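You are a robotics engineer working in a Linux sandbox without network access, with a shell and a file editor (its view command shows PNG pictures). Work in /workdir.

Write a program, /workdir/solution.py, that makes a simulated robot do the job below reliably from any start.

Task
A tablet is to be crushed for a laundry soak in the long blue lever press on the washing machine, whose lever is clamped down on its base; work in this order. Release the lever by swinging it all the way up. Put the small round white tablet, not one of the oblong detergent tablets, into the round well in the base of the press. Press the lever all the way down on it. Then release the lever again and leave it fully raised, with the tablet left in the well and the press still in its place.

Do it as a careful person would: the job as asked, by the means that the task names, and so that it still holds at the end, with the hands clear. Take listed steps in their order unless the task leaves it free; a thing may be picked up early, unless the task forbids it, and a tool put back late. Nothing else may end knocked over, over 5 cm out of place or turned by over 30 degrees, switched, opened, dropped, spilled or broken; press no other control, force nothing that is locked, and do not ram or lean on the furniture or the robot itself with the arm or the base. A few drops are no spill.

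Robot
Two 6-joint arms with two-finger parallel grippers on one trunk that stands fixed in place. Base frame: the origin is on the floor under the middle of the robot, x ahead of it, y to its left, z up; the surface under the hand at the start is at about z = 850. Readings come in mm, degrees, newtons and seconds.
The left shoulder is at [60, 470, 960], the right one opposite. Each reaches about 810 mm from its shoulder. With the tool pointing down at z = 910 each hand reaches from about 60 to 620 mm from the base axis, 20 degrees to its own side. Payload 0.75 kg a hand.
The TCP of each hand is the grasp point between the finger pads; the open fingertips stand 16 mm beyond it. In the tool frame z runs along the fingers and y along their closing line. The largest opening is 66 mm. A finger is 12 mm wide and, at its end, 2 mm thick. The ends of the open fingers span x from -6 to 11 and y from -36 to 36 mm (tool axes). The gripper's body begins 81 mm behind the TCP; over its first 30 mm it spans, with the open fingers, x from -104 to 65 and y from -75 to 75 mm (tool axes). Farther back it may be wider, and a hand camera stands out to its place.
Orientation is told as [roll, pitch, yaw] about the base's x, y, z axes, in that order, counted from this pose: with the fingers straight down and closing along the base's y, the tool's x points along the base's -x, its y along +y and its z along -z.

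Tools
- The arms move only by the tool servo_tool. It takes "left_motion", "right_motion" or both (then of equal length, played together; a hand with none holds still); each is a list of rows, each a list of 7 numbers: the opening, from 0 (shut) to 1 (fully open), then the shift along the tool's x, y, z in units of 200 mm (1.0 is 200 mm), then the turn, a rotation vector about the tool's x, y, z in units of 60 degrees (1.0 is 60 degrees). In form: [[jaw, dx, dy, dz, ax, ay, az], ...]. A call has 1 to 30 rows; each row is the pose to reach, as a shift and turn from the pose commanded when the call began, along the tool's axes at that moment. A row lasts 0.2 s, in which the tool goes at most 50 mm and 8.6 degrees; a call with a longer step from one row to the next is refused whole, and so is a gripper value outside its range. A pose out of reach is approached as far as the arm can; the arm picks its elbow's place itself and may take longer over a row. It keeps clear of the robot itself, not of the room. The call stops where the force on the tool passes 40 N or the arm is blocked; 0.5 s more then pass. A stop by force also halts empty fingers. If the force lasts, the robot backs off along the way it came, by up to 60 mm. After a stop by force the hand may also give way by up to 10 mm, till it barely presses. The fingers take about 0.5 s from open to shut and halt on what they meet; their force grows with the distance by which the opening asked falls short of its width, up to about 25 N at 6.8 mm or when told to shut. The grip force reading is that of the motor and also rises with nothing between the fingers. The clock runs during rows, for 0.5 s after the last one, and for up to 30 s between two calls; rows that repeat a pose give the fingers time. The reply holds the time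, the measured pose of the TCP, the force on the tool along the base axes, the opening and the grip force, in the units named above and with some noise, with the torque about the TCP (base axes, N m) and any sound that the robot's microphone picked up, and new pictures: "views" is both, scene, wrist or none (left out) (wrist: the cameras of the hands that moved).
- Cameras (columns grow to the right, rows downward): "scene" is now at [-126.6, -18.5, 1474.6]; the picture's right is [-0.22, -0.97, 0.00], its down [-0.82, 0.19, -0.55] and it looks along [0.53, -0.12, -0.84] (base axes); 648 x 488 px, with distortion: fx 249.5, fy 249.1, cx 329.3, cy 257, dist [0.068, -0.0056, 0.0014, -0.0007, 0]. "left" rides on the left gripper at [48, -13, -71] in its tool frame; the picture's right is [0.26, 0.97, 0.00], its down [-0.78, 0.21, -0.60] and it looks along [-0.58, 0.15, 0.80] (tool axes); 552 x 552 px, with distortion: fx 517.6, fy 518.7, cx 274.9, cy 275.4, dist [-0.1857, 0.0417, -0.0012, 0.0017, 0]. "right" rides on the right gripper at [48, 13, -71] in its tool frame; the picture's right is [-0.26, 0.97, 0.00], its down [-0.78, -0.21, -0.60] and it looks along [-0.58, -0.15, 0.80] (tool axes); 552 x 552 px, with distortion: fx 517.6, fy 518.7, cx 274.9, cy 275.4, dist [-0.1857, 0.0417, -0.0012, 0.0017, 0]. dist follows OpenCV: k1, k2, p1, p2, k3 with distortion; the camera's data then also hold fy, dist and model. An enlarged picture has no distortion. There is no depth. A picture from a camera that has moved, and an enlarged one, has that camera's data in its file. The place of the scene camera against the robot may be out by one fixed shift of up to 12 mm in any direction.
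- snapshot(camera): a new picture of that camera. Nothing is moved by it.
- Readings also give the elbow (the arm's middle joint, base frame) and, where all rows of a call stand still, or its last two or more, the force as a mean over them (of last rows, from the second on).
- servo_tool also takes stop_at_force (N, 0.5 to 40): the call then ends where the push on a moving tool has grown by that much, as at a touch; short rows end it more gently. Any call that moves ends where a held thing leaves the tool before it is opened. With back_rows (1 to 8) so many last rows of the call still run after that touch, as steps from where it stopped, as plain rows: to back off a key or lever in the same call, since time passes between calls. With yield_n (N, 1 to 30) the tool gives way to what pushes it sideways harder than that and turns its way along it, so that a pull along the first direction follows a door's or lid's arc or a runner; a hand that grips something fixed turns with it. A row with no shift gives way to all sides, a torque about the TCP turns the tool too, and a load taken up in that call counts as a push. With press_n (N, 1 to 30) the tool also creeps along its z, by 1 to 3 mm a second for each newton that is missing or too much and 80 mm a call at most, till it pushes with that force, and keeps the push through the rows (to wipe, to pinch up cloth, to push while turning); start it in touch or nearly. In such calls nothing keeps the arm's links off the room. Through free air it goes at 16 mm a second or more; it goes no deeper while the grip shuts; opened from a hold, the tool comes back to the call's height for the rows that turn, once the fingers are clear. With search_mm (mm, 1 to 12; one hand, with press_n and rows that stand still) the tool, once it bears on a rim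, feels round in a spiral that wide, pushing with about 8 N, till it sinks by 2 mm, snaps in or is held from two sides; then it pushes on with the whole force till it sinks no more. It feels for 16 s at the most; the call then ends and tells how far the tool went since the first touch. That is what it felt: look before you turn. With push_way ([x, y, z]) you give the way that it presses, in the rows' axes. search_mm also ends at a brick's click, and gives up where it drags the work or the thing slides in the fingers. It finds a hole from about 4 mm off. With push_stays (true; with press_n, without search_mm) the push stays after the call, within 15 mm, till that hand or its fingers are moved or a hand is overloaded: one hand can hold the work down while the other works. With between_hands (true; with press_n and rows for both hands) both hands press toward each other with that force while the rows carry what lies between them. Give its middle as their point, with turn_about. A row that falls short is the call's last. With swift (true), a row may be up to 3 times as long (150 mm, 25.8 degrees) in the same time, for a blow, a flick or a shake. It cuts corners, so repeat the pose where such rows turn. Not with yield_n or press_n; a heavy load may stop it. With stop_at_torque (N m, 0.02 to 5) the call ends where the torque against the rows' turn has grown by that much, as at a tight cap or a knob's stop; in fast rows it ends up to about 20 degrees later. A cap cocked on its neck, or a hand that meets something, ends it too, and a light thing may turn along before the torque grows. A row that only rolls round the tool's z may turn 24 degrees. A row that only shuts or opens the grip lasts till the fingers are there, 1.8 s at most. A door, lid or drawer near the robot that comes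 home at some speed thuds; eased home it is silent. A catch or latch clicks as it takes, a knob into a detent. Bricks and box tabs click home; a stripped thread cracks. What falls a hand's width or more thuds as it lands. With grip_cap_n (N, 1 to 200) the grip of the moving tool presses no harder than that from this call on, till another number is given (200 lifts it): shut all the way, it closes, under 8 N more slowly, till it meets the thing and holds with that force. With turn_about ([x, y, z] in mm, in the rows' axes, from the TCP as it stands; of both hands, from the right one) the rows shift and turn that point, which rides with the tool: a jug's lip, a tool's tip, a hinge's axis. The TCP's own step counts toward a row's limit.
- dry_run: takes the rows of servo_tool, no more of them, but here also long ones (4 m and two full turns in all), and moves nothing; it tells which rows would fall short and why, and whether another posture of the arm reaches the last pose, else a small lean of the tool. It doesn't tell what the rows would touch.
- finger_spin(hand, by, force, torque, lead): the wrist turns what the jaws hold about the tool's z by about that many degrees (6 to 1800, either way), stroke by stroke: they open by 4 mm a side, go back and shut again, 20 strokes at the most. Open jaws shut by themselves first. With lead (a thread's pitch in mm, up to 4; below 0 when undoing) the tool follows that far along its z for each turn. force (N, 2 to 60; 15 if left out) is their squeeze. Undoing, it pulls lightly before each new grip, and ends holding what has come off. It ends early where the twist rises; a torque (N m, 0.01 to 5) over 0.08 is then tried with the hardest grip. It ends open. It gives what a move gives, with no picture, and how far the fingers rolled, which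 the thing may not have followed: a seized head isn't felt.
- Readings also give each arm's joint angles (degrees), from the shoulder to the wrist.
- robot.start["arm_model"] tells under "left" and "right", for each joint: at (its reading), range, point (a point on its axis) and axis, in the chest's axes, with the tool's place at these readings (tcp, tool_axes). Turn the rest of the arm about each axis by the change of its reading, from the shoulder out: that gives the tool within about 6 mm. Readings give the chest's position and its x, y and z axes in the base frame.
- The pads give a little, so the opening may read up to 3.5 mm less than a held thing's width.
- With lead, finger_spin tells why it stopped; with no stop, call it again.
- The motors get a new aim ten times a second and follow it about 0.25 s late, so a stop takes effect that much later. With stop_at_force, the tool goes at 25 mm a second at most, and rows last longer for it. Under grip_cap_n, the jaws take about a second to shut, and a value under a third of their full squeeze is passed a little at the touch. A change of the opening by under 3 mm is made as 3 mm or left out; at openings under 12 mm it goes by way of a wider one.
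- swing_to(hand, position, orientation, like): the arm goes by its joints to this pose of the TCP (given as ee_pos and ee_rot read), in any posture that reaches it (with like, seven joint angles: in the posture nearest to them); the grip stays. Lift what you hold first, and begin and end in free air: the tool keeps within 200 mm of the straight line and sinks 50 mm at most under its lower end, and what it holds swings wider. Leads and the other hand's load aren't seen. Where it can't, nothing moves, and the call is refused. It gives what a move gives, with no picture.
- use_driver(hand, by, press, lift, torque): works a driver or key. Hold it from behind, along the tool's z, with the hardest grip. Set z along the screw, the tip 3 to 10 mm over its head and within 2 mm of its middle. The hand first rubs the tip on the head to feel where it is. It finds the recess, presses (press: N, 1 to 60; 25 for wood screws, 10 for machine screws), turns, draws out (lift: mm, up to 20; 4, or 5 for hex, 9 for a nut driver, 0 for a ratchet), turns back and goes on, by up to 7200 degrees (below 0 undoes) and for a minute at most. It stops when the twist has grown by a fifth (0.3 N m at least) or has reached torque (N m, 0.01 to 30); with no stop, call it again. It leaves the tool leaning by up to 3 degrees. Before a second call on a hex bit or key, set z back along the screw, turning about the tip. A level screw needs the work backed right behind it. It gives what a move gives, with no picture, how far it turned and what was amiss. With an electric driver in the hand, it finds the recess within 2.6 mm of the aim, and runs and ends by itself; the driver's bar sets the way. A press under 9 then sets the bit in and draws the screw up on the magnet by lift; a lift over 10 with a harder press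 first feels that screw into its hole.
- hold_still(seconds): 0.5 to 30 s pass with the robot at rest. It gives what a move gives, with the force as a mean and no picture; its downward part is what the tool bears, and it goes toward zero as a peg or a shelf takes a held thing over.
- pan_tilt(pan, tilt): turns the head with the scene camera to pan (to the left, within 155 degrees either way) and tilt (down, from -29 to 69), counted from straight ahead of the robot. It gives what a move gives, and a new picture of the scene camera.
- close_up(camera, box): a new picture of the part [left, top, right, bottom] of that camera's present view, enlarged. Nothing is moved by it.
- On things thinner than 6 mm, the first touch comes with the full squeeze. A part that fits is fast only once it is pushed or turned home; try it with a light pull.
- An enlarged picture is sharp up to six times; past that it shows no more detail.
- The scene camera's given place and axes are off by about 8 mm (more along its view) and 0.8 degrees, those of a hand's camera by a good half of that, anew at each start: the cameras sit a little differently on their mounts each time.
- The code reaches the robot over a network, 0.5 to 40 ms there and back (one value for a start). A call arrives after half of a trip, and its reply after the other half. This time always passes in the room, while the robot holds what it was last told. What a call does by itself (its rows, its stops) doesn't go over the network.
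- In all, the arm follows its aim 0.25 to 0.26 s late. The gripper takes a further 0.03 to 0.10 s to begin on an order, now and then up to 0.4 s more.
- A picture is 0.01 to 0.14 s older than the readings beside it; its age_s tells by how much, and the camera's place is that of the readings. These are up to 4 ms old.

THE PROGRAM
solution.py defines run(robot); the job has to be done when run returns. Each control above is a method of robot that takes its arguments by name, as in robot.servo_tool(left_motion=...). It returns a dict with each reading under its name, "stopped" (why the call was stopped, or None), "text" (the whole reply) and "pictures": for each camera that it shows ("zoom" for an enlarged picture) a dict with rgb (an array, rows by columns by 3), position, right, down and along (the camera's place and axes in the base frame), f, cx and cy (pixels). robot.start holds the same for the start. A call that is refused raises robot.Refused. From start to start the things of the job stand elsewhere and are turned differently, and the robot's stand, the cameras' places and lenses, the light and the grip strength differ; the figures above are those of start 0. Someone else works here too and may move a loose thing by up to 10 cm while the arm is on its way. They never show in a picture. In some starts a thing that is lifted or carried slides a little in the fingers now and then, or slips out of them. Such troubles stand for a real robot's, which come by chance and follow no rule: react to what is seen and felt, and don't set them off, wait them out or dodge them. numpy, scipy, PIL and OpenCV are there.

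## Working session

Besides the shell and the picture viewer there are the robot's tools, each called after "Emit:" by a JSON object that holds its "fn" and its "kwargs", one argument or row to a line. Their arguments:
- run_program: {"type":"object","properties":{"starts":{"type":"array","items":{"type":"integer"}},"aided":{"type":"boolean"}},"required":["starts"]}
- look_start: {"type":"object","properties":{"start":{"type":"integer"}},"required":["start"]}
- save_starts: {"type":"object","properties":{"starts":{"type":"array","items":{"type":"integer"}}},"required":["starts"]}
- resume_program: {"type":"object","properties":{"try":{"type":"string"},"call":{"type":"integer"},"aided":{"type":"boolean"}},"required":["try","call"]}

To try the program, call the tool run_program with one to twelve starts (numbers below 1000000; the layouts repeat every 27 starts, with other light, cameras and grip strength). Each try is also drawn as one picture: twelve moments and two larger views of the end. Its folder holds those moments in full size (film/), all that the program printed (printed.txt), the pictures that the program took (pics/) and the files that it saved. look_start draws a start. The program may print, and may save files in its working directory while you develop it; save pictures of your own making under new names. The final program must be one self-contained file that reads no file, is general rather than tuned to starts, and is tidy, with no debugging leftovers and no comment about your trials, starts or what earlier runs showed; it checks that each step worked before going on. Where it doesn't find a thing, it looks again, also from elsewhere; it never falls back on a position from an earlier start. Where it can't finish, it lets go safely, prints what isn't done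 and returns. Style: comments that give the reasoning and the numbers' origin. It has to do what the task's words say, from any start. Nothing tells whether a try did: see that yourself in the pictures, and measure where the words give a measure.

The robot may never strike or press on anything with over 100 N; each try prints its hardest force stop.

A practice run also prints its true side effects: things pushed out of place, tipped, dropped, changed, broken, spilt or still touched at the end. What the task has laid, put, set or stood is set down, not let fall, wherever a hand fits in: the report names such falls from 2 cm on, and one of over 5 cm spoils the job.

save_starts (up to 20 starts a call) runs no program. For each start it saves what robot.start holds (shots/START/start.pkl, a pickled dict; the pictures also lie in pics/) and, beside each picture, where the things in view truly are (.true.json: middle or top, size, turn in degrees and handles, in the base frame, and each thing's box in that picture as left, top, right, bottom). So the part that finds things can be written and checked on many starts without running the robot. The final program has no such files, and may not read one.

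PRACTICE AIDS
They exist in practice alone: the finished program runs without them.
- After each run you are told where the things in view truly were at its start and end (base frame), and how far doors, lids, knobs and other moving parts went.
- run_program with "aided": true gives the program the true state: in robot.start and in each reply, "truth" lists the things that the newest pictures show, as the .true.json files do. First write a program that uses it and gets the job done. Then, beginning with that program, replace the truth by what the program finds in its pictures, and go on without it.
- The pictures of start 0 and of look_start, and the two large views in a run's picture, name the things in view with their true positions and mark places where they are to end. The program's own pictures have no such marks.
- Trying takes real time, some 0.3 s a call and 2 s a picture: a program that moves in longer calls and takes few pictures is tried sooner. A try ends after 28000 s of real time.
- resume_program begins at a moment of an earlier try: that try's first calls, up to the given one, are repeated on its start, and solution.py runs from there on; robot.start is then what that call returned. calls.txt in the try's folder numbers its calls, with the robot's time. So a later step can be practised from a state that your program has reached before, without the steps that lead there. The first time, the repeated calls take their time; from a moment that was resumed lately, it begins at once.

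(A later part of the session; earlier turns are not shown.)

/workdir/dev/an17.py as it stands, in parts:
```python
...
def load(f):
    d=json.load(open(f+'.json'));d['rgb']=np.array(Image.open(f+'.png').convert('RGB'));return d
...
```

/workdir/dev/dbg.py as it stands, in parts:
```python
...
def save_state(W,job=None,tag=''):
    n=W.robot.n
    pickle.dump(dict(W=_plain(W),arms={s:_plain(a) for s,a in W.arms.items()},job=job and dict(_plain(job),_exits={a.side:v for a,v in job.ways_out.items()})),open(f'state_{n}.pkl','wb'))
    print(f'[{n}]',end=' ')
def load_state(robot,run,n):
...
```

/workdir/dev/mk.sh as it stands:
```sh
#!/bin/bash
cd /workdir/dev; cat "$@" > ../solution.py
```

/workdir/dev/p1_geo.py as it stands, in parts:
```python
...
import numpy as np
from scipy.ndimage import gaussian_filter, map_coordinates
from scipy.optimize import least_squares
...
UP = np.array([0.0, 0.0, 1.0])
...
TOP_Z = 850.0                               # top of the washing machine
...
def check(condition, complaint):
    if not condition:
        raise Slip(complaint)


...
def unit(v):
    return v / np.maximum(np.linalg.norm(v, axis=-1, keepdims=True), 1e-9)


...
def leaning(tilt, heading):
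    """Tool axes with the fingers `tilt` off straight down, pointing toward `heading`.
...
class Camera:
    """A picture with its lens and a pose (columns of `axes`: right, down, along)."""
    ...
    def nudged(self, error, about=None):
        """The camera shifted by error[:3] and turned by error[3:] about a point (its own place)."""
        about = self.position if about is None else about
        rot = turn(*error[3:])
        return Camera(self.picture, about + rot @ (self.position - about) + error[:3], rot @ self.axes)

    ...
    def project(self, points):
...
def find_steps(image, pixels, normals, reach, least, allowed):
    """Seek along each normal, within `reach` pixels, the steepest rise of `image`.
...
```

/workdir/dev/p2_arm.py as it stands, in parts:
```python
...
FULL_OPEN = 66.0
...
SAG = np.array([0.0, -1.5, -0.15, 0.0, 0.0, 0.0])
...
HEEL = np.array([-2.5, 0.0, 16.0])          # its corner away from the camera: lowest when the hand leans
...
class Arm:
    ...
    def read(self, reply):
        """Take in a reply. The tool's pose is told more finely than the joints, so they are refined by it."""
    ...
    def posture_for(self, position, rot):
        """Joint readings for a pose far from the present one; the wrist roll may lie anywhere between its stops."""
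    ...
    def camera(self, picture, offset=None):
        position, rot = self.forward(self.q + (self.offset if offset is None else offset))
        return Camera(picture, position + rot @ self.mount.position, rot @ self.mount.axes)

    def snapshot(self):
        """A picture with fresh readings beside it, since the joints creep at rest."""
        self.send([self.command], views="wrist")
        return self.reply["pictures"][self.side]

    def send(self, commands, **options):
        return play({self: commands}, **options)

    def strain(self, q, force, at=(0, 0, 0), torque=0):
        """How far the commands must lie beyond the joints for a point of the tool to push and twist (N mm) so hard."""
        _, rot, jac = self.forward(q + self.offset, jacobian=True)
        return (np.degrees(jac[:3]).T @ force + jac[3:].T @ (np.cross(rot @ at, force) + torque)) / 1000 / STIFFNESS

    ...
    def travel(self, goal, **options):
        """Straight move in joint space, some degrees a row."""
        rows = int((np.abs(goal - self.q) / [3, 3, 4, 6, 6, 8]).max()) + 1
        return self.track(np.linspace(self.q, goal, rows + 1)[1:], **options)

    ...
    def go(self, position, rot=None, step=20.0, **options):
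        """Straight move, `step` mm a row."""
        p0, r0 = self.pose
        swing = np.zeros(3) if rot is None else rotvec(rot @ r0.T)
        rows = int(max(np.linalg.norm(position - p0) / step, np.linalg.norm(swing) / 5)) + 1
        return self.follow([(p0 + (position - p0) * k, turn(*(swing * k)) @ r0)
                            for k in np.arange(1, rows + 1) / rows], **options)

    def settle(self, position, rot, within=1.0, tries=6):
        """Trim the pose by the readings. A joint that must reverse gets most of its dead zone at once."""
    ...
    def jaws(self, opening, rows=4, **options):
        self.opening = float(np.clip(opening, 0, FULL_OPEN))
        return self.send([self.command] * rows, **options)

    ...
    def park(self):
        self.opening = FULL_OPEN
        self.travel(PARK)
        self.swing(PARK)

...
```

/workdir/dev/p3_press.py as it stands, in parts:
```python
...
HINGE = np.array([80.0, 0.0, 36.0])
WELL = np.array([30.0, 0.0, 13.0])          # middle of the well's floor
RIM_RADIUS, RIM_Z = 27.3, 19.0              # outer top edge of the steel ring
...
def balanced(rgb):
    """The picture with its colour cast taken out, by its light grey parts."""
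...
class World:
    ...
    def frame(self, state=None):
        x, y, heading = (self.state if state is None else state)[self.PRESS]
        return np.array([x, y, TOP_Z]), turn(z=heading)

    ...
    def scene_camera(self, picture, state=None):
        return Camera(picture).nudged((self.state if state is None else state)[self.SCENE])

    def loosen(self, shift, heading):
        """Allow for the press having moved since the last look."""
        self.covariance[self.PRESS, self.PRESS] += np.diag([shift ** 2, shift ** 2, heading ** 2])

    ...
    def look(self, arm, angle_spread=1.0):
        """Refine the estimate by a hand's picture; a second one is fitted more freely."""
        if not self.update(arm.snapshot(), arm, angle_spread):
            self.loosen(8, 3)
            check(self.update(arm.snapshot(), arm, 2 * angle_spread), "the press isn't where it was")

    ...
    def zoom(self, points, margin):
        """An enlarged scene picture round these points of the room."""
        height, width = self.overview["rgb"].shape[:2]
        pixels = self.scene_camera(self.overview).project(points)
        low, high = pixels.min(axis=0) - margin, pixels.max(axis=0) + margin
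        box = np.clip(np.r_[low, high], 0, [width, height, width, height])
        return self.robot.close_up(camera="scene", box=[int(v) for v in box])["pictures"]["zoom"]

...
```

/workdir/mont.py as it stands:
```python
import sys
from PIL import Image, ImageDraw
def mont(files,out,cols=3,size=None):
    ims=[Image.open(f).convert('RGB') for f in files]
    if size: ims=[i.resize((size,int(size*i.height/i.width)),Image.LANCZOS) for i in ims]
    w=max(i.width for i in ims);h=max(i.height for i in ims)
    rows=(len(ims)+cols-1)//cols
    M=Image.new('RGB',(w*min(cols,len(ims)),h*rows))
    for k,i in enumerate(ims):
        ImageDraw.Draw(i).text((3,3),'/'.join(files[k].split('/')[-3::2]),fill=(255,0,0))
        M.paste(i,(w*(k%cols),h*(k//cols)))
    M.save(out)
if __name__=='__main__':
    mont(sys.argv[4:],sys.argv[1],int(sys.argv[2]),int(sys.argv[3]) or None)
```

Emit:
{"fn": "run_program", "kwargs": {
  "starts": [24,16,3],
  "aided": true
}}

```text
start 24: the program ran to its end; ended at 34 s after 22 calls; force stops 0; side effects: none; picture: runs/063_start24/film.png
truly, at the start (base frame, mm): crusher lever middle [380.0, 0.0, 885.0], turned to 0.0 degrees (shut -100.0, open 0.0); tablet middle [373.0, -120.0, 879.0], turned 90.0 degrees; pill crusher top [413.0, 0.0, 863.0], turned -90.0 degrees; gall soap bar middle [373.0, -120.0, 863.0], turned 90.0 degrees; pill crusher middle [383.0, 0.0, 872.0], turned -90.0 degrees; button middle [393.0, 100.0, 852.0], turned 90.0 degrees; bottle cap middle [643.0, 20.0, 1063.0], turned -90.0 degrees; dosing cup middle [543.0, 140.0, 880.0], turned 90.0 degrees; washing machine program dial middle [299.0, -65.0, 776.0], turned to -0.0 degrees (shut 0.0, open 315.0); washing machine soap drawer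 middle [390.0, 116.0, 770.0], slid to 0.0 (shut 0.0, open 200.0); sponge middle [500.0, -280.0, 866.0]; washing machine power button middle [307.0, -220.0, 760.0], slid to -0.0 (shut 0.0, open 2.0); laundry liquid bottle middle [643.0, 20.0, 959.0], turned -90.0 degrees
truly, at the end (base frame, mm): crusher lever middle [380.0, 0.0, 885.0], turned to 0.0 degrees (shut -100.0, open 0.0); tablet middle [373.0, -120.0, 879.0], turned 90.0 degrees; pill crusher top [413.0, 0.0, 863.0], turned -90.0 degrees; gall soap bar middle [373.0, -120.0, 863.0], turned 90.0 degrees; pill crusher middle [383.0, 0.0, 872.0], turned -90.0 degrees; washing machine program dial middle [299.0, -65.0, 776.0], turned to -0.0 degrees (shut 0.0, open 315.0); sponge middle [500.0, -280.0, 866.0]; button middle [393.0, 100.0, 852.0], turned 90.0 degrees; washing machine soap drawer middle [390.0, 116.0, 770.0], slid to 0.0 (shut 0.0, open 200.0); tablet tub middle [663.0, -200.0, 872.0], turned 90.0 degrees; laundry liquid bottle middle [643.0, 20.0, 959.0], turned -90.0 degrees; cleaning cloth middle [468.0, 402.0, 853.0], its own corners [[579.0, 288.0, 854.0], [584.0, 505.0, 853.0], [364.0, 512.0, 854.0], [359.0, 294.0, 853.0]], 100% lying open; dosing cup middle [543.0, 140.0, 880.0], turned 90.0 degrees; detergent tablet middle [684.0, -170.0, 861.0], turned 96.0 degrees; detergent tablet middle [684.0, -230.0, 861.0], turned 90.0 degrees; bottle cap middle [643.0, 20.0, 1063.0], turned -90.0 degrees
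truly, parts that move: crusher lever turns from -100 (shut) to 0 (open) degrees: 0 at the start, 0 to 0 on the way, 0 at the end; washing machine program dial turns from 0 (shut) to 315 (open) degrees: -0 at the start, -0 to -0 on the way, -0 at the end; washing machine soap drawer slides from 0 (shut) to 200 (open) mm: 0 at the start, 0 to 0 on the way, 0 at the end; washing machine power button slides from 0 (shut) to 2 (open) mm: -0 at the start, -0 to -0 on the way, -0 at the end; tumble dryer start button slides from 0 (shut) to 2 (open) mm: -0 at the start, -0 to -0 on the way, -0 at the end; washing machine start button slides from 0 (shut) to 2 (open) mm: -0 at the start, -0 to -0 on the way, -0 at the end; spray bottle trigger turns from 0 (shut) to 20 (open) degrees: -0 at the start, -0 to -0 on the way, -0 at the end
  1s q0.95 z4 a-0.6 [380.8  11.2  -0.3];side view -0.0 [0. 0. 0.]

start 16: the program ran to its end; ended at 33 s after 22 calls; force stops 0; side effects: none; picture: runs/063_start16/film.png
truly, at the start (base frame, mm): crusher lever middle [472.0, -50.0, 885.0], turned to 0.0 degrees (shut -100.0, open 0.0); tablet middle [465.0, -170.0, 879.0], turned 90.0 degrees; pill crusher top [505.0, -50.0, 863.0], turned -90.0 degrees; gall soap bar middle [465.0, -170.0, 863.0], turned 90.0 degrees; button middle [485.0, 50.0, 852.0], turned 90.0 degrees; pill crusher middle [475.0, -50.0, 872.0], turned -90.0 degrees; washing machine program dial middle [299.0, -115.0, 776.0], turned to -0.0 degrees (shut 0.0, open 315.0); washing machine soap drawer middle [390.0, 66.0, 770.0], slid to 0.0 (shut 0.0, open 200.0); washing machine power button middle [307.0, -270.0, 760.0], slid to -0.0 (shut 0.0, open 2.0); sponge middle [500.0,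 -330.0, 866.0]; tumble dryer start button middle [287.0, 255.0, 760.0], slid to -0.0 (shut 0.0, open 2.0)
truly, at the end (base frame, mm): crusher lever middle [472.0, -50.0, 885.0], turned to 0.0 degrees (shut -100.0, open 0.0); tablet middle [465.0, -170.0, 879.0], turned 90.0 degrees; pill crusher top [505.0, -50.0, 863.0], turned -90.0 degrees; gall soap bar middle [465.0, -170.0, 863.0], turned 90.0 degrees; pill crusher middle [475.0, -50.0, 872.0], turned -90.0 degrees; sponge middle [500.0, -330.0, 866.0]; washing machine program dial middle [299.0, -115.0, 776.0], turned to -0.0 degrees (shut 0.0, open 315.0); washing machine power button middle [307.0, -270.0, 760.0], slid to -0.0 (shut 0.0, open 2.0); button middle [485.0, 50.0, 852.0], turned 90.0 degrees; washing machine start button middle [307.0, -375.0, 760.0], slid to -0.0 (shut 0.0, open 2.0); washing machine soap drawer middle [390.0, 66.0, 770.0], slid to 0.0 (shut 0.0, open 200.0); tablet tub middle [755.0, -250.0, 872.0], turned 90.0 degrees; laundry liquid bottle middle [735.0, -30.0, 959.0], turned -90.0 degrees; cleaning cloth middle [468.0, 352.0, 853.0], its own corners [[579.0, 238.0, 854.0], [584.0, 455.0, 853.0], [364.0, 462.0, 854.0], [359.0, 244.0, 853.0]], 100% lying open; dosing cup middle [635.0, 90.0, 880.0], turned 90.0 degrees; detergent tablet middle [776.0, -220.0, 861.0], turned 96.0 degrees
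truly, parts that move: crusher lever turns from -100 (shut) to 0 (open) degrees: 0 at the start, 0 to 0 on the way, 0 at the end; washing machine program dial turns from 0 (shut) to 315 (open) degrees: -0 at the start, -0 to -0 on the way, -0 at the end; washing machine soap drawer slides from 0 (shut) to 200 (open) mm: 0 at the start, 0 to 0 on the way, 0 at the end; washing machine power button slides from 0 (shut) to 2 (open) mm: -0 at the start, -0 to -0 on the way, -0 at the end; tumble dryer start button slides from 0 (shut) to 2 (open) mm: -0 at the start, -0 to -0 on the way, -0 at the end; tumble dryer power button slides from 0 (shut) to 2 (open) mm: -0 at the start, -0 to -0 on the way, -0 at the end; washing machine start button slides from 0 (shut) to 2 (open) mm: -0 at the start, -0 to -0 on the way, -0 at the end; spray bottle trigger turns from 0 (shut) to 20 (open) degrees: -0 at the start, -0 to -0 on the way, -0 at the end
  1s q0.98 z6 a-0.3 [471.9 -55.   -0.2];side view -0.2 [0. 0. 0.]

start 3: the program ran to its end; ended at 35 s after 22 calls; force stops 0; side effects: none; picture: runs/063_start3/film.png
truly, at the start (base frame, mm): crusher lever middle [437.0, 39.0, 885.0], turned to 0.0 degrees (shut -100.0, open 0.0); tablet middle [430.0, -81.0, 879.0], turned 90.0 degrees; pill crusher top [470.0, 39.0, 863.0], turned -90.0 degrees; gall soap bar middle [430.0, -81.0, 863.0], turned 90.0 degrees; button middle [450.0, 139.0, 852.0], turned 90.0 degrees; pill crusher middle [440.0, 39.0, 872.0], turned -90.0 degrees; washing machine program dial middle [299.0, -65.0, 776.0], turned to -0.0 degrees (shut 0.0, open 315.0); washing machine soap drawer middle [390.0, 116.0, 770.0], slid to 0.0 (shut 0.0, open 200.0); sponge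 middle [500.0, -280.0, 866.0]; washing machine power button middle [307.0, -220.0, 760.0], slid to -0.0 (shut 0.0, open 2.0); tumble dryer start button middle [287.0, 305.0, 760.0], slid to -0.0 (shut 0.0, open 2.0); dosing cup middle [600.0, 179.0, 880.0], turned 90.0 degrees
truly, at the end (base frame, mm): crusher lever middle [437.0, 39.0, 885.0], turned to 0.0 degrees (shut -100.0, open 0.0); tablet middle [430.0, -81.0, 879.0], turned 90.0 degrees; pill crusher top [470.0, 39.0, 863.0], turned -90.0 degrees; gall soap bar middle [430.0, -81.0, 863.0], turned 90.0 degrees; pill crusher middle [440.0, 39.0, 872.0], turned -90.0 degrees; washing machine program dial middle [299.0, -65.0, 776.0], turned to -0.0 degrees (shut 0.0, open 315.0); washing machine power button middle [307.0, -220.0, 760.0], slid to -0.0 (shut 0.0, open 2.0); button middle [450.0, 139.0, 852.0], turned 90.0 degrees; washing machine soap drawer middle [390.0, 116.0, 770.0], slid to 0.0 (shut 0.0, open 200.0); washing machine start button middle [307.0, -325.0, 760.0], slid to -0.0 (shut 0.0, open 2.0); cleaning cloth middle [468.0, 402.0, 853.0], its own corners [[579.0, 288.0, 854.0], [584.0, 505.0, 853.0], [364.0, 512.0, 854.0], [359.0, 294.0, 853.0]], 100% lying open; tablet tub middle [720.0, -161.0, 872.0], turned 90.0 degrees; laundry liquid bottle middle [700.0, 59.0, 959.0], turned -90.0 degrees; dosing cup middle [600.0, 179.0, 880.0], turned 90.0 degrees; detergent tablet middle [741.0, -131.0, 861.0], turned 96.0 degrees; detergent tablet middle [741.0, -191.0, 861.0], turned 90.0 degrees
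truly, parts that move: crusher lever turns from -100 (shut) to 0 (open) degrees: 0 at the start, 0 to 0 on the way, 0 at the end; washing machine program dial turns from 0 (shut) to 315 (open) degrees: -0 at the start, -0 to -0 on the way, -0 at the end; washing machine soap drawer slides from 0 (shut) to 200 (open) mm: 0 at the start, 0 to 0 on the way, 0 at the end; washing machine power button slides from 0 (shut) to 2 (open) mm: -0 at the start, -0 to -0 on the way, -0 at the end; tumble dryer start button slides from 0 (shut) to 2 (open) mm: -0 at the start, -0 to -0 on the way, -0 at the end; tumble dryer power button slides from 0 (shut) to 2 (open) mm: -0 at the start, -0 to -0 on the way, -0 at the end; washing machine start button slides from 0 (shut) to 2 (open) mm: -0 at the start, -0 to -0 on the way, -0 at the end; spray bottle trigger turns from 0 (shut) to 20 (open) degrees: -0 at the start, -0 to -0 on the way, -0 at the end
  1s q0.99 z3 a-0.9 [434.1  45.2  -0.9];side view 0.3 [0. 0. 0.]
```

```bash
cd /workdir; python mont.py /tmp/m.png 5 330 $(for s in 24 16 3; do for f in z z6 150 90 40; do echo runs/063_start$s/tab_$f.png; done; done); python -c "
from PIL import Image
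print(Image.open('runs/063_start3/tab_z.png').size,Image.open('runs/063_start3/tab_z6.png').size)"
```

```text
(648, 488) (648, 488)
```

View /tmp/m.png

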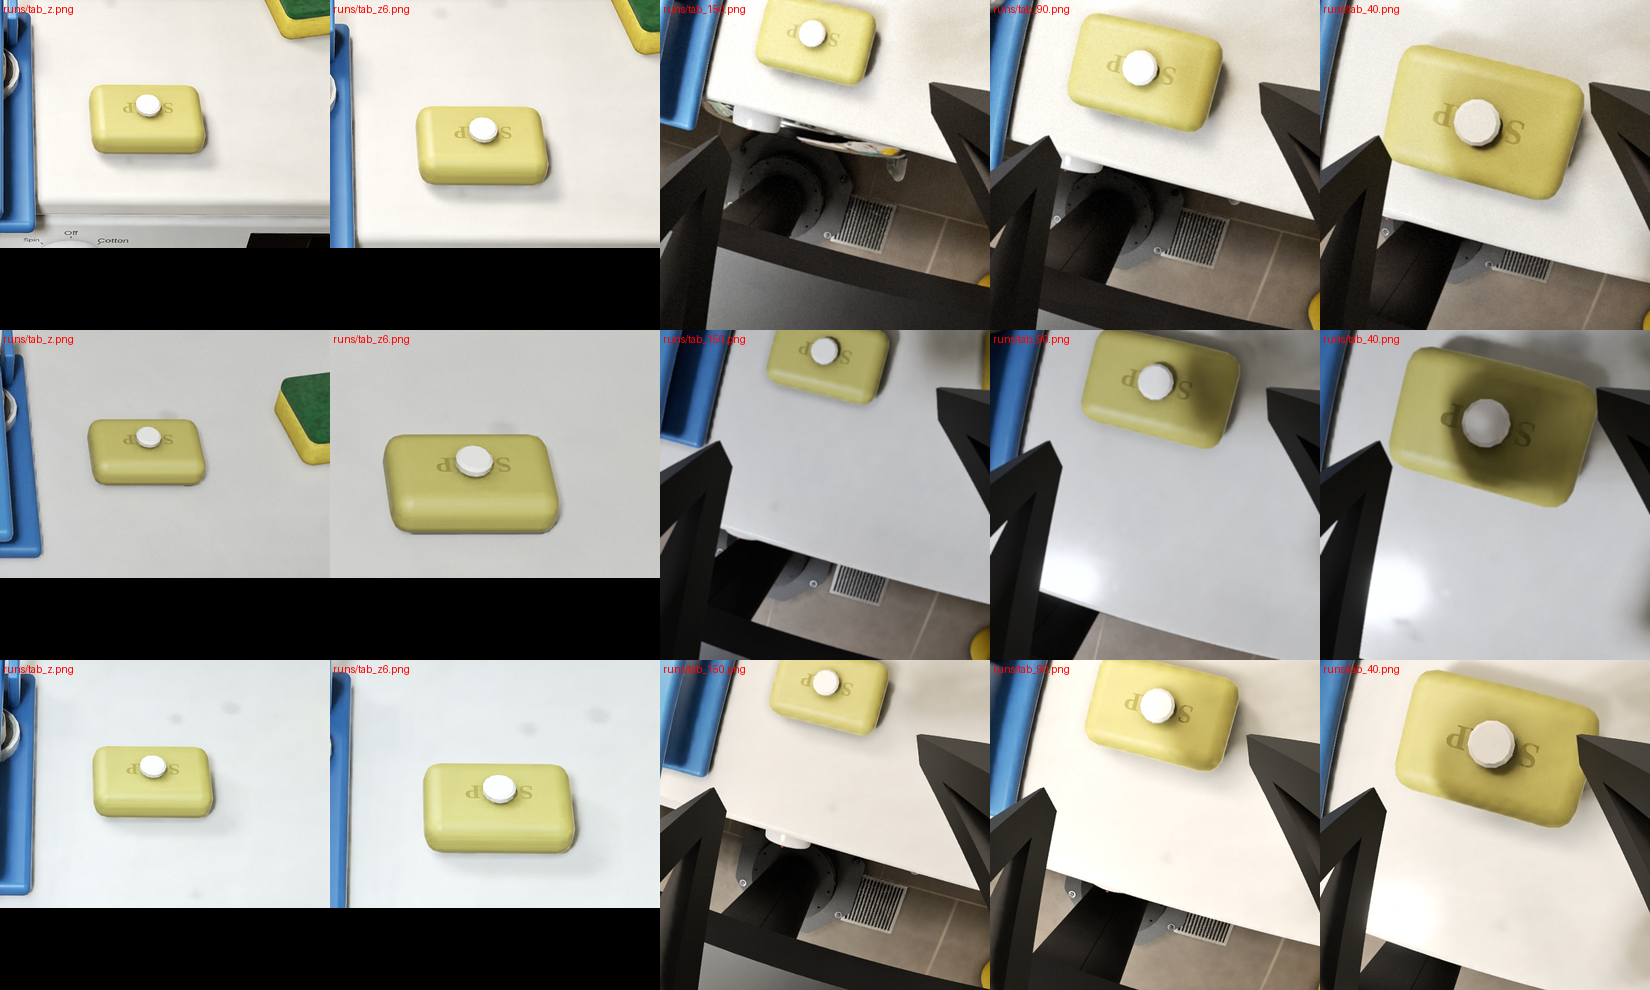

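```bash
cd /workdir/dev; cat off.py; cat > p5_tablet.py <<'E'


# ------------------------------------------------------------------ the tablet

TABLET_RADIUS, TABLET_HALF = 9.0, 3.0
SOAP_TOP = 26.0                             # the highest thing near the press that the tablet can lie on
GRID = 0.5                                  # mm to a pixel of a view from above


def seek_tablet(camera, near, span, heights):
    """The best likeness of the tablet within `span` of a place, lying on one of these heights: score and middle.

    The score is the share of its outline that has an edge, for a white inside.
    """
    rgb = cv2.GaussianBlur(balanced(camera.picture["rgb"]).astype(np.float32), (0, 0), 0.8)
    steps = np.arange(-span - 14, span + 14.1, GRID)
    best = 0.0, near
    for height in heights:
        grid = np.stack(np.broadcast_arrays(near[0] + steps[:, None], near[1] + steps, TOP_Z + height + TABLET_HALF), -1)
        pixels = camera.project(grid.reshape(-1, 3)).reshape(*grid.shape[:2], 2).astype(np.float32)
        view = cv2.remap(rgb, pixels, None, cv2.INTER_LINEAR, borderMode=cv2.BORDER_REPLICATE)
        slope_x, slope_y = (gaussian_filter(view, (0.8, 0.8, 0), order=order) for order in ((1, 0, 0), (0, 1, 0)))
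        sight = grid[len(steps) // 2, len(steps) // 2] - camera.position
        side = 0.6 * TABLET_HALF * sight[:2] / sight[2]     # seen aslant, its bevelled side lengthens it
        score = np.zeros(grid.shape[:2])
        for around in np.radians(np.arange(0, 360, 15)):
            x, y = spoke = np.array([np.cos(around), np.sin(around)])
            across = np.linalg.norm(slope_x * x + slope_y * y, axis=2)
            along = np.linalg.norm(slope_y * x - slope_x * y, axis=2)
            edge = np.clip((across - 1.5 * along) / (across + 4), 0, 1)
            offset = ((TABLET_RADIUS - 0.2) * spoke + side * np.tanh(4 * side @ spoke)) / GRID
            score += shift(edge, -offset, order=1) / 24
        inside = cv2.blur(view, (21, 21))
        score *= (inside.min(axis=2) > 0.75 * inside.max(axis=2)) & (inside.min(axis=2) > 60)
        peak = np.unravel_index(score.argmax(), score.shape)
        if score[peak] > best[0]:
            best = score[peak], grid[peak]
    return best
E
sed -i 's/from scipy.ndimage import gaussian_filter, map_coordinates/from scipy.ndimage import gaussian_filter, map_coordinates, shift/; /namedtuple/d' p1_geo.py
sed -i 's/def loosen(self, shift, heading)/def loosen(self, place, heading)/; s/np.diag(\[shift \*\* 2, shift \*\* 2, heading/np.diag([place ** 2, place ** 2, heading/' p3_press.py
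cat > t_tab.py <<'E'
exec(open('off.py').read());exec(open('p5_tablet.py').read())
import pickle,glob,time
np.set_printoptions(precision=2,suppress=True)
for f in sorted(glob.glob('../runs/063*/tab.pkl')):
    D=pickle.load(open(f,'rb'));O=D['P'][0];T=D['T']
    cam=Camera(D['zoom']).nudged(D['state'][3:9]);t=time.time()
    s,p=seek_tablet(cam,O+[0,-130,0],130,[13]);print(f,'scene',round(s,2),p-O,round(time.time()-t,1))
    for L in D['looks']:
        cam=Camera(L['pic'],L['pos'],L['axes']);t=time.time()
        print('   ',[round(seek_tablet(cam,O+[-10,-120,0],30,[h])[0],2) for h in range(0,40,4)],seek_tablet(cam,O+[-10,-120,0],30,range(0,40,4))[1]-O,round(time.time()-t,1))
E
python t_tab.py
```

```text
import pickle,json,sys
exec(open('/workdir/dev/p1_geo.py').read());exec(open('/workdir/dev/p2_arm.py').read());exec(open('/workdir/dev/p3_press.py').read())
np.set_printoptions(precision=1,suppress=True,linewidth=200)
class Fake:
    def __init__(s,n=0): s.start=pickle.load(open(f'/workdir/shots/{n}/start.pkl','rb'))
robot=Fake();arms={s:Arm(robot,s) for s in('left','right')}
../runs/063_start16/tab.pkl scene 0.78 [   2.5 -125.    16. ] 0.6
    [np.float64(0.76), np.float64(0.78), np.float64(0.8), np.float64(0.8), np.float64(0.8), np.float64(0.8), np.float64(0.8), np.float64(0.78), np.float64(0.74), np.float64(0.7)] [ -11. -120.   23.] 1.3
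    [np.float64(0.61), np.float64(0.68), np.float64(0.73), np.float64(0.78), np.float64(0.79), np.float64(0.8), np.float64(0.8), np.float64(0.77), np.float64(0.72), np.float64(0.65)] [ -13.  -121.5   27. ] 1.3
    [np.float64(0.44), np.float64(0.45), np.float64(0.46), np.float64(0.56), np.float64(0.65), np.float64(0.71), np.float64(0.76), np.float64(0.78), np.float64(0.75), np.float64(0.6)] [ -14.5 -122.5   31. ] 1.3
../runs/063_start24/tab.pkl scene 0.76 [  -1.5 -123.    16. ] 0.6
    [np.float64(0.68), np.float64(0.71), np.float64(0.75), np.float64(0.78), np.float64(0.79), np.float64(0.8), np.float64(0.79), np.float64(0.78), np.float64(0.75), np.float64(0.68)] [ -14.5 -116.    23. ] 1.2
    [np.float64(0.63), np.float64(0.68), np.float64(0.7), np.float64(0.73), np.float64(0.77), np.float64(0.79), np.float64(0.78), np.float64(0.75), np.float64(0.66), np.float64(0.63)] [ -18.  -117.5   23. ] 1.2
    [np.float64(0.48), np.float64(0.55), np.float64(0.67), np.float64(0.72), np.float64(0.77), np.float64(0.77), np.float64(0.79), np.float64(0.76), np.float64(0.65), np.float64(0.66)] [ -20.5 -119.    27. ] 1.2
../runs/063_start3/tab.pkl scene 0.77 [  -1. -123.   16.] 0.6
    [np.float64(0.75), np.float64(0.77), np.float64(0.79), np.float64(0.81), np.float64(0.81), np.float64(0.81), np.float64(0.79), np.float64(0.77), np.float64(0.73), np.float64(0.66)] [  -4. -126.   23.] 1.1
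    [np.float64(0.61), np.float64(0.65), np.float64(0.69), np.float64(0.72), np.float64(0.76), np.float64(0.77), np.float64(0.79), np.float64(0.77), np.float64(0.69), np.float64(0.61)] [  -6.  -126.5   27. ] 1.2
    [np.float64(0.49), np.float64(0.52), np.float64(0.62), np.float64(0.67), np.float64(0.7), np.float64(0.71), np.float64(0.77), np.float64(0.75), np.float64(0.67), np.float64(0.57)] [  -7.  -126.5   27. ] 1.2
```

```bash
cd /workdir/dev; cat >> p5_tablet.py <<'E'


def fit_tablet(camera, middle):
    """Refine the tablet's middle by its outline, whose size tells the distance. White on white stays as it is."""
    around = np.radians(np.arange(0, 360, 7.5))
    spokes = np.column_stack([np.cos(around), np.sin(around), 0 * around])
    white = gaussian_filter(camera.picture["rgb"].min(axis=2).astype(float), 1)

    def outline(place):
        sight = unit(place - camera.position)
        rise = np.tanh(-20 * (spokes @ sight) * sight[2])[:, None] * UP
        return camera.project(place + OUTLINE_RADIUS * spokes + 0.6 * TABLET_HALF * rise)

    for reach in (8, 4):
        pixels = outline(middle)
        normals = unit(camera.project(middle) - pixels)
        found, edges = find_steps(white, pixels, normals, reach, 4, lambda outside, inside: True)
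        if found.mean() < 0.75:
            break
        middle = least_squares(lambda place: ((outline(place) - edges) * normals).sum(axis=1)[found],
                               middle, loss="soft_l1").x
    return middle


class TabletWork:
    """Taking the tablet from where it lies to the well."""

    def __init__(self, world):
        self.world, self.hand = world, world.arms["right"]
        self.rot = leaning(30, 28)

    def pose(self, point, up=0.0):
        """The hand's pose with the tablet's underside, held or to be held, so far over a point."""
        ahead = unit(self.rot[:, 2] * [1, 1, 0])
        return point + up * UP - 2 * ahead - self.rot @ HEEL, self.rot

    def underside(self):
        return self.hand.pose[0] - self.pose(np.zeros(3))[0]

    def sight(self, near, span, heights):
        """Where the tablet's underside is, by a picture from the hand; None if it isn't there."""
        picture = self.hand.snapshot()
        camera = self.hand.camera(picture)
        score, middle = seek_tablet(camera, near, span, heights)
        fine = fit_tablet(camera, middle)
        print('  sight',round(score,2),middle-self.world.frame()[0],fine-self.world.frame()[0]);keep(camera,near,span,heights)
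        return fine - TABLET_HALF * UP if score > 0.4 else None

    def touch_down(self, point):
        """Lower the hand till it trails its way by 2.5 mm, then take the load off."""
        hand = self.hand
        hand.settle(*self.pose(point, 8), within=0.8)
        for depth in (4, 9, 14):
            check(hand.go(*self.pose(point, -depth), step=4), "the hand met something")
            print('  down',depth,self.underside()-point,hand.force)
            if self.underside()[2] > point[2] - depth + 2.5:
                break
        hand.send([hand.q + SAG + hand.strain(hand.q, -3 * UP)] * 2)
        return self.underside()[2] - point[2]

    def pick(self, place):
        world, hand = self.world, self.hand
        hand.opening = FULL_OPEN
        check(hand.travel(hand.posture_for(*self.pose(place, 110))), "the way to the tablet is blocked")
        check(hand.go(*self.pose(place, 70)), "the way to the tablet is blocked")
        place = self.sight(place, 50, (0, 13, SOAP_TOP))
        check(place is not None, "the tablet isn't where it was seen")
        hand.opening = 34
        check(hand.go(*self.pose(place, 22)), "the way to the tablet is blocked")
        place = self.sight(place, 15, [place[2] - TOP_Z])
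        check(place is not None, "the tablet isn't where it was seen")
        check(hand.go(*self.pose(place, 8), step=6), "the way to the tablet is blocked")
        self.touch_down(place)
        hand.jaws(0, rows=3)
        print('  grip',hand.width,self.underside()-place)
        hand.go(*self.pose(self.underside() * [1, 1, 0], TOP_Z + SOAP_TOP + 10), step=6)
        self.check_grip()

    def check_grip(self):
        check(13 < self.hand.width < 20, "the tablet isn't between the fingers")

    def put(self, place):
        world, hand = self.world, self.hand
        check(hand.go(*self.pose(place * [1, 1, 0], TOP_Z + SOAP_TOP + 10), step=12), "the way to the well is blocked")
        self.check_grip()
        hand.snapshot()
        self.touch_down(place)
        hand.jaws(25, rows=3)
        hand.go(*self.pose(self.underside(), 25), step=6)
E
sed -i 's/^SOAP_TOP = /OUTLINE_RADIUS = 8.9                        # its rim has 16 facets\nSOAP_TOP = /; s/(TABLET_RADIUS - 0.2) \* spoke/OUTLINE_RADIUS * spoke/' p5_tablet.py
cat >> dbg.py <<'E'
KEPT=[0]
def keep(camera,*a):
    KEPT[0]+=1;pickle.dump((camera.picture,camera.position,camera.axes,a),open(f'tab_{KEPT[0]:02d}.pkl','wb'));Image.fromarray(camera.picture['rgb']).save(f'tab_{KEPT[0]:02d}.png')
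def trutab(W):
    if 'truth' not in W.robot.start:return ''
    for c in('right','scene'):
        for t in W.robot.snapshot(camera=c)['truth']:
            if t['name']=='tablet':return f"T{t['centre']}/{t['tilt']}"
    return 'T?'
E
cat > e40.py <<'E'
def run(robot):
    W,j=load_state(robot,'061_start8',71);R=W.arms['right']
    try:
        R.park();near=W.place([0,-130,13]);cam=W.scene_camera(W.zoom([near],54))
        s,p=seek_tablet(cam,near,130,[13]);print(s,p)
        t=TabletWork(W);t.pick(p-3*UP);print(trutab(W));save_state(W)
        t.hand.go(*t.pose(W.place(WELL),23),step=12);W.look(R);print(trutab(W))
        t.put(W.place(WELL));print(trutab(W));R.jaws(66);t.sight(W.place(WELL),20,[13]);W.look(R);t.sight(W.place(WELL),20,[13])
        R.go(R.pose[0]-80*R.pose[1][:,2]);R.park();save_state(W)
    except Slip as e:print(e)
E
./mk.sh p1_geo.py p2_arm.py p3_press.py p4_lever.py p5_tablet.py dbg.py e40.py
```

```text
(no output)
```

Emit:
{"fn": "resume_program", "kwargs": {
  "try": "061_start8",
  "call": 71,
  "aided": true
}}

```text
start 8: the program ran to its end; ended at 162 s after 42 calls; force stops 0; side effects: none; picture: runs/064_start8/film.png
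truly, at the start (base frame, mm): crusher lever middle [487.0, 3.0, 885.0], turned to 0.0 degrees (shut -100.0, open 0.0); tablet middle [480.0, -117.0, 879.0], turned 90.0 degrees; pill crusher top [520.0, 3.0, 863.0], turned -90.0 degrees; gall soap bar middle [480.0, -117.0, 863.0], turned 90.0 degrees; button middle [500.0, 103.0, 852.0], turned 90.0 degrees; pill crusher middle [490.0, 3.0, 872.0], turned -90.0 degrees; washing machine program dial middle [349.0, -115.0, 776.0], turned to -0.0 degrees (shut 0.0, open 315.0); washing machine soap drawer middle [440.0, 66.0, 770.0], slid to 0.0 (shut 0.0, open 200.0); tumble dryer start button middle [337.0, 255.0, 760.0], slid to -0.0 (shut 0.0, open 2.0); washing machine power button middle [357.0, -270.0, 760.0], slid to -0.0 (shut 0.0, open 2.0)
truly, at the end (base frame, mm): crusher lever middle [593.0, 9.0, 968.0], turned to -98.3 degrees (shut -100.0, open 0.0); tablet middle [534.0, 8.0, 869.0], turned 91.0 degrees; pill crusher top [532.0, 5.0, 863.0], turned -86.0 degrees; button middle [500.0, 103.0, 852.0], turned 90.0 degrees; pill crusher middle [502.0, 3.0, 872.0], turned -86.0 degrees; dosing cup middle [650.0, 143.0, 880.0], turned 90.0 degrees; cleaning cloth middle [518.0, 352.0, 853.0], its own corners [[629.0, 238.0, 854.0], [634.0, 455.0, 853.0], [414.0, 462.0, 854.0], [409.0, 244.0, 853.0]], 100% lying open; washing machine soap drawer middle [440.0, 66.0, 770.0], slid to 0.0 (shut 0.0, open 200.0); gall soap bar middle [478.0, -109.0, 863.0], turned 90.0 degrees; sponge middle [550.0, -330.0, 866.0]; bottle cap middle [750.0, 23.0, 1063.0], turned -90.0 degrees; laundry liquid bottle middle [750.0, 23.0, 959.0], turned -90.0 degrees; washing machine program dial middle [349.0, -115.0,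 776.0], turned to -0.0 degrees (shut 0.0, open 315.0); face cloth middle [777.0, 352.0, 853.0], its own corners [[877.0, 249.0, 853.0], [882.0, 446.0, 854.0], [684.0, 452.0, 854.0], [678.0, 255.0, 854.0]], 100% lying open; washing machine power button middle [357.0, -270.0, 760.0], slid to -0.0 (shut 0.0, open 2.0); tumble dryer program dial middle [328.0, 515.0, 776.0], turned to -0.0 degrees (shut 0.0, open 315.0)
truly, parts that move: crusher lever turns from -100 (shut) to 0 (open) degrees: 0 at the start, -98.3 to 0 on the way, -98.3 at the end; washing machine program dial turns from 0 (shut) to 315 (open) degrees: -0 at the start, -0 to -0 on the way, -0 at the end; washing machine soap drawer slides from 0 (shut) to 200 (open) mm: 0 at the start, 0 to 0 on the way, 0 at the end; tumble dryer start button slides from 0 (shut) to 2 (open) mm: -0 at the start, -0 to -0 on the way, -0 at the end; washing machine power button slides from 0 (shut) to 2 (open) mm: -0 at the start, -0 to -0 on the way, -0 at the end; tumble dryer program dial turns from 0 (shut) to 315 (open) degrees: -0 at the start, -0 to -0 on the way, -0 at the end
0.7375116394324541 [ 496.  -112.3  866. ]
  sight 0.79 [ -21.7 -125.1   29. ] [ -21.1 -125.6   29.9]
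  sight 0.79 [ -21.6 -125.1   29.9] [ -21.3 -125.3   29.9]
  down 4 [ 0.3 -0.1 -0.4] [1.4 2.4 9.8]
  grip 16.3 [ 0.5 -0.5 -0.5]
T[480.0, -118.0, 889.0]/1
[89] T[529.0, 10.0, 886.0]/1
  down 4 [0.8 1.4 3.6] [-8.7 -8.4  7.6]
T[534.0, 8.0, 869.0]/0
  sight 0.68 [31.4  6.5 16. ] [30.8  6.3 10.4]
  sight 0.68 [31.4  6.5 16. ] [30.9  6.2 11.6]
[113]
```

```bash
cd /workdir; ls runs/064_start8 runs/064_start8/pics; python mont.py /tmp/m.png 4 400 runs/064_start8/tab_0*.png runs/064_start8/fit_0*.png $(ls runs/064_start8/pics/*right.png | sed -n '3p;6p')
```

```text
runs/064_start8:
calls.txt
film
film.png
fit_01_right.png
fit_02_right.png
look_01.pkl
look_02.pkl
pics
printed.txt
solution.py
state_113.pkl
state_89.pkl
tab_01.pkl
tab_01.png
tab_02.pkl
tab_02.png
tab_03.pkl
tab_03.png
tab_04.pkl
tab_04.png

runs/064_start8/pics:
089_right.json
089_right.png
092_zoom.json
092_zoom.png
098_right.json
098_right.png
100_right.json
100_right.png
110_right.json
110_right.png
113_right.json
113_right.png
114_right.json
114_right.png
116_right.json
116_right.png
129_right.json
129_right.png
131_right.json
131_right.png
132_right.json
132_right.png
133_right.json
133_right.png
```

View /tmp/m.png

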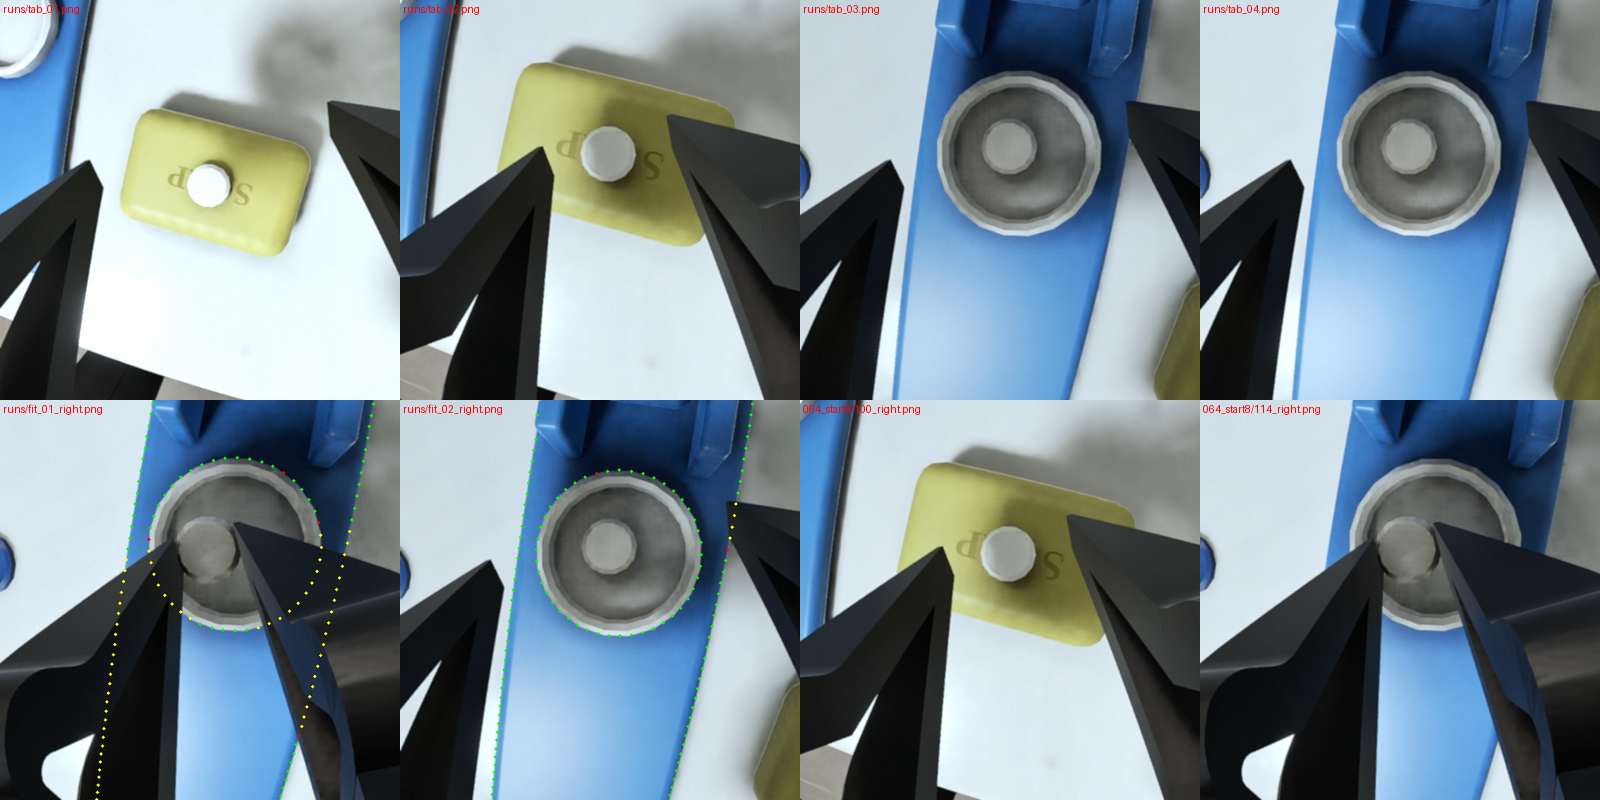

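```bash
cd /workdir/dev; sed -i 's/^WELL = np.array(\[30.0, 0.0, 13.0\])/WELL = np.array([30.0, 0.0, 16.0])/' p3_press.py; cat >> dbg.py <<'E'
def soap(W):
    return ' '.join(f"{t['name'][:4]}{t['centre']}" for t in W.robot.snapshot(camera='right')['truth'] if t['name'] in('tablet','gall soap bar'))
E
cat > e41.py <<'E'
def run(robot):
    W,j=load_state(robot,'061_start8',71);R=W.arms['right']
    for n in('go','jaws','settle'):
        def mk(n,f):
            def g(s,*a,**k):
                r=f(s,*a,**k);print(n,np.round(s.pose[0]+s.pose[1]@HEEL),soap(W));return r
            return g
        setattr(Arm,n,mk(n,getattr(Arm,n)))
    try:
        R.park();near=W.place([0,-130,13]);cam=W.scene_camera(W.zoom([near],54))
        s,p=seek_tablet(cam,near,130,[13]);print(s,p)
        t=TabletWork(W);t.pick(p-3*UP)
        t.put(W.place([40,-190,0]));R.jaws(66);t.sight(W.place([40,-190,0]),20,[0])
        R.go(R.pose[0]+48*UP);t.sight(W.place([40,-190,0]),50,[0,13,26])
        R.park();cam=W.scene_camera(W.zoom([near],54));keep(cam,near,130,[13]);print(seek_tablet(cam,near,130,[13]))
    except Slip as e:print(e)
E
./mk.sh p1_geo.py p2_arm.py p3_press.py p4_lever.py p5_tablet.py dbg.py e41.py
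```

```text
(no output)
```

Emit:
{"fn": "resume_program", "kwargs": {
  "try": "061_start8",
  "call": 71,
  "aided": true
}}

```text
start 8: the program ran to its end; ended at 125 s after 24 calls; force stops 0; side effects: tablet is still touched; picture: runs/065_start8/film.png
truly, at the start (base frame, mm): crusher lever middle [487.0, 3.0, 885.0], turned to 0.0 degrees (shut -100.0, open 0.0); tablet middle [480.0, -117.0, 879.0], turned 90.0 degrees; pill crusher top [520.0, 3.0, 863.0], turned -90.0 degrees; gall soap bar middle [480.0, -117.0, 863.0], turned 90.0 degrees; button middle [500.0, 103.0, 852.0], turned 90.0 degrees; pill crusher middle [490.0, 3.0, 872.0], turned -90.0 degrees; washing machine program dial middle [349.0, -115.0, 776.0], turned to -0.0 degrees (shut 0.0, open 315.0); washing machine soap drawer middle [440.0, 66.0, 770.0], slid to 0.0 (shut 0.0, open 200.0); tumble dryer start button middle [337.0, 255.0, 760.0], slid to -0.0 (shut 0.0, open 2.0); washing machine power button middle [357.0, -270.0, 760.0], slid to -0.0 (shut 0.0, open 2.0)
truly, at the end (base frame, mm): crusher lever middle [593.0, 9.0, 968.0], turned to -98.3 degrees (shut -100.0, open 0.0); tablet middle [479.0, -119.0, 889.0], turned 91.0 degrees; pill crusher top [532.0, 5.0, 863.0], turned -86.0 degrees; gall soap bar middle [483.0, -120.0, 863.0], turned 90.0 degrees; pill crusher middle [502.0, 3.0, 872.0], turned -86.0 degrees; button middle [500.0, 103.0, 852.0], turned 90.0 degrees; washing machine program dial middle [349.0, -115.0, 776.0], turned to -0.0 degrees (shut 0.0, open 315.0); sponge middle [550.0, -330.0, 866.0]; washing machine soap drawer middle [440.0, 66.0, 770.0], slid to 0.0 (shut 0.0, open 200.0); washing machine power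 button middle [357.0, -270.0, 760.0], slid to -0.0 (shut 0.0, open 2.0); dosing cup middle [650.0, 143.0, 880.0], turned 90.0 degrees; cleaning cloth middle [518.0, 352.0, 853.0], its own corners [[629.0, 238.0, 854.0], [634.0, 455.0, 853.0], [414.0, 462.0, 854.0], [409.0, 244.0, 853.0]], 100% lying open; detergent tablet middle [749.0, -167.0, 861.0], turned 108.0 degrees; detergent tablet middle [749.0, -227.0, 861.0], turned 102.0 degrees; tablet tub middle [770.0, -197.0, 872.0], turned 90.0 degrees; laundry liquid bottle middle [750.0, 23.0, 959.0], turned -90.0 degrees
truly, parts that move: crusher lever turns from -100 (shut) to 0 (open) degrees: 0 at the start, -98.3 to 0 on the way, -98.3 at the end; washing machine program dial turns from 0 (shut) to 315 (open) degrees: -0 at the start, -0 to -0 on the way, -0 at the end; washing machine soap drawer slides from 0 (shut) to 200 (open) mm: 0 at the start, 0 to 0 on the way, 0 at the end; tumble dryer start button slides from 0 (shut) to 2 (open) mm: -0 at the start, -0 to -0 on the way, -0 at the end; washing machine power button slides from 0 (shut) to 2 (open) mm: -0 at the start, -0 to -0 on the way, -0 at the end; tumble dryer program dial turns from 0 (shut) to 315 (open) degrees: -0 at the start, -0 to -0 on the way, -0 at the end
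0.7375116394324541 [ 496.  -112.3  866. ]
go [ 494. -115.  932.] tabl[480.0, -117.0, 879.0] gall[480.0, -117.0, 863.0]
  sight 0.79 [ -21.2 -125.1   29. ] [ -21.  -125.6   29.7]
go [ 480. -116.  898.] tabl[480.0, -117.0, 879.0] gall[480.0, -117.0, 863.0]
  sight 0.78 [ -21.5 -125.1   29.7] [ -21.5 -125.5   29.8]
go [ 479. -115.  884.] tabl[480.0, -117.0, 879.0] gall[480.0, -117.0, 863.0]
settle [ 478. -113.  884.] tabl[480.0, -117.0, 879.0] gall[480.0, -117.0, 863.0]
go [ 479. -113.  877.] tabl[481.0, -116.0, 879.0] gall[481.0, -116.0, 863.0]
  down 4 [-0.1  0.  -0.3] [1.7 2.3 9.4]
jaws [ 479. -113.  876.] tabl[481.0, -116.0, 879.0] gall[483.0, -120.0, 863.0]
  grip 16.5 [-0.5  0.  -0.4]
go [ 476. -115.  886.] tabl[479.0, -119.0, 889.0] gall[483.0, -120.0, 863.0]
the right hand can't reach [ 550. -177.  901.]
```

```bash
cd /workdir; cat runs/065*/printed.txt; python mont.py /tmp/m.png 3 520 runs/065_start8/tab_0[345].png
```

```text
0.7375116394324541 [ 496.  -112.3  866. ]
go [ 494. -115.  932.] tabl[480.0, -117.0, 879.0] gall[480.0, -117.0, 863.0]
  sight 0.79 [ -21.2 -125.1   29. ] [ -21.  -125.6   29.7]
go [ 480. -116.  898.] tabl[480.0, -117.0, 879.0] gall[480.0, -117.0, 863.0]
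  sight 0.78 [ -21.5 -125.1   29.7] [ -21.5 -125.5   29.8]
go [ 479. -115.  884.] tabl[480.0, -117.0, 879.0] gall[480.0, -117.0, 863.0]
settle [ 478. -113.  884.] tabl[480.0, -117.0, 879.0] gall[480.0, -117.0, 863.0]
go [ 479. -113.  877.] tabl[481.0, -116.0, 879.0] gall[481.0, -116.0, 863.0]
  down 4 [-0.1  0.  -0.3] [1.7 2.3 9.4]
jaws [ 479. -113.  876.] tabl[481.0, -116.0, 879.0] gall[483.0, -120.0, 863.0]
  grip 16.5 [-0.5  0.  -0.4]
go [ 476. -115.  886.] tabl[479.0, -119.0, 889.0] gall[483.0, -120.0, 863.0]
the right hand can't reach [ 550. -177.  901.]Traceback (most recent call last):
  File "/workdir/mont.py", line 14, in <module>
    mont(sys.argv[4:],sys.argv[1],int(sys.argv[2]),int(sys.argv[3]) or None)
    ~~~~^^^^^^^^^^^^^^^^^^^^^^^^^^^^^^^^^^^^^^^^^^^^^^^^^^^^^^^^^^^^^^^^^^^^
  File "/workdir/mont.py", line 4, in mont
    ims=[Image.open(f).convert('RGB') for f in files]
         ~~~~~~~~~~^^^
    fp = builtins.open(filename, "rb")
FileNotFoundError: [Errno 2] No such file or directory: 'runs/065_start8/tab_0[345].png'
```

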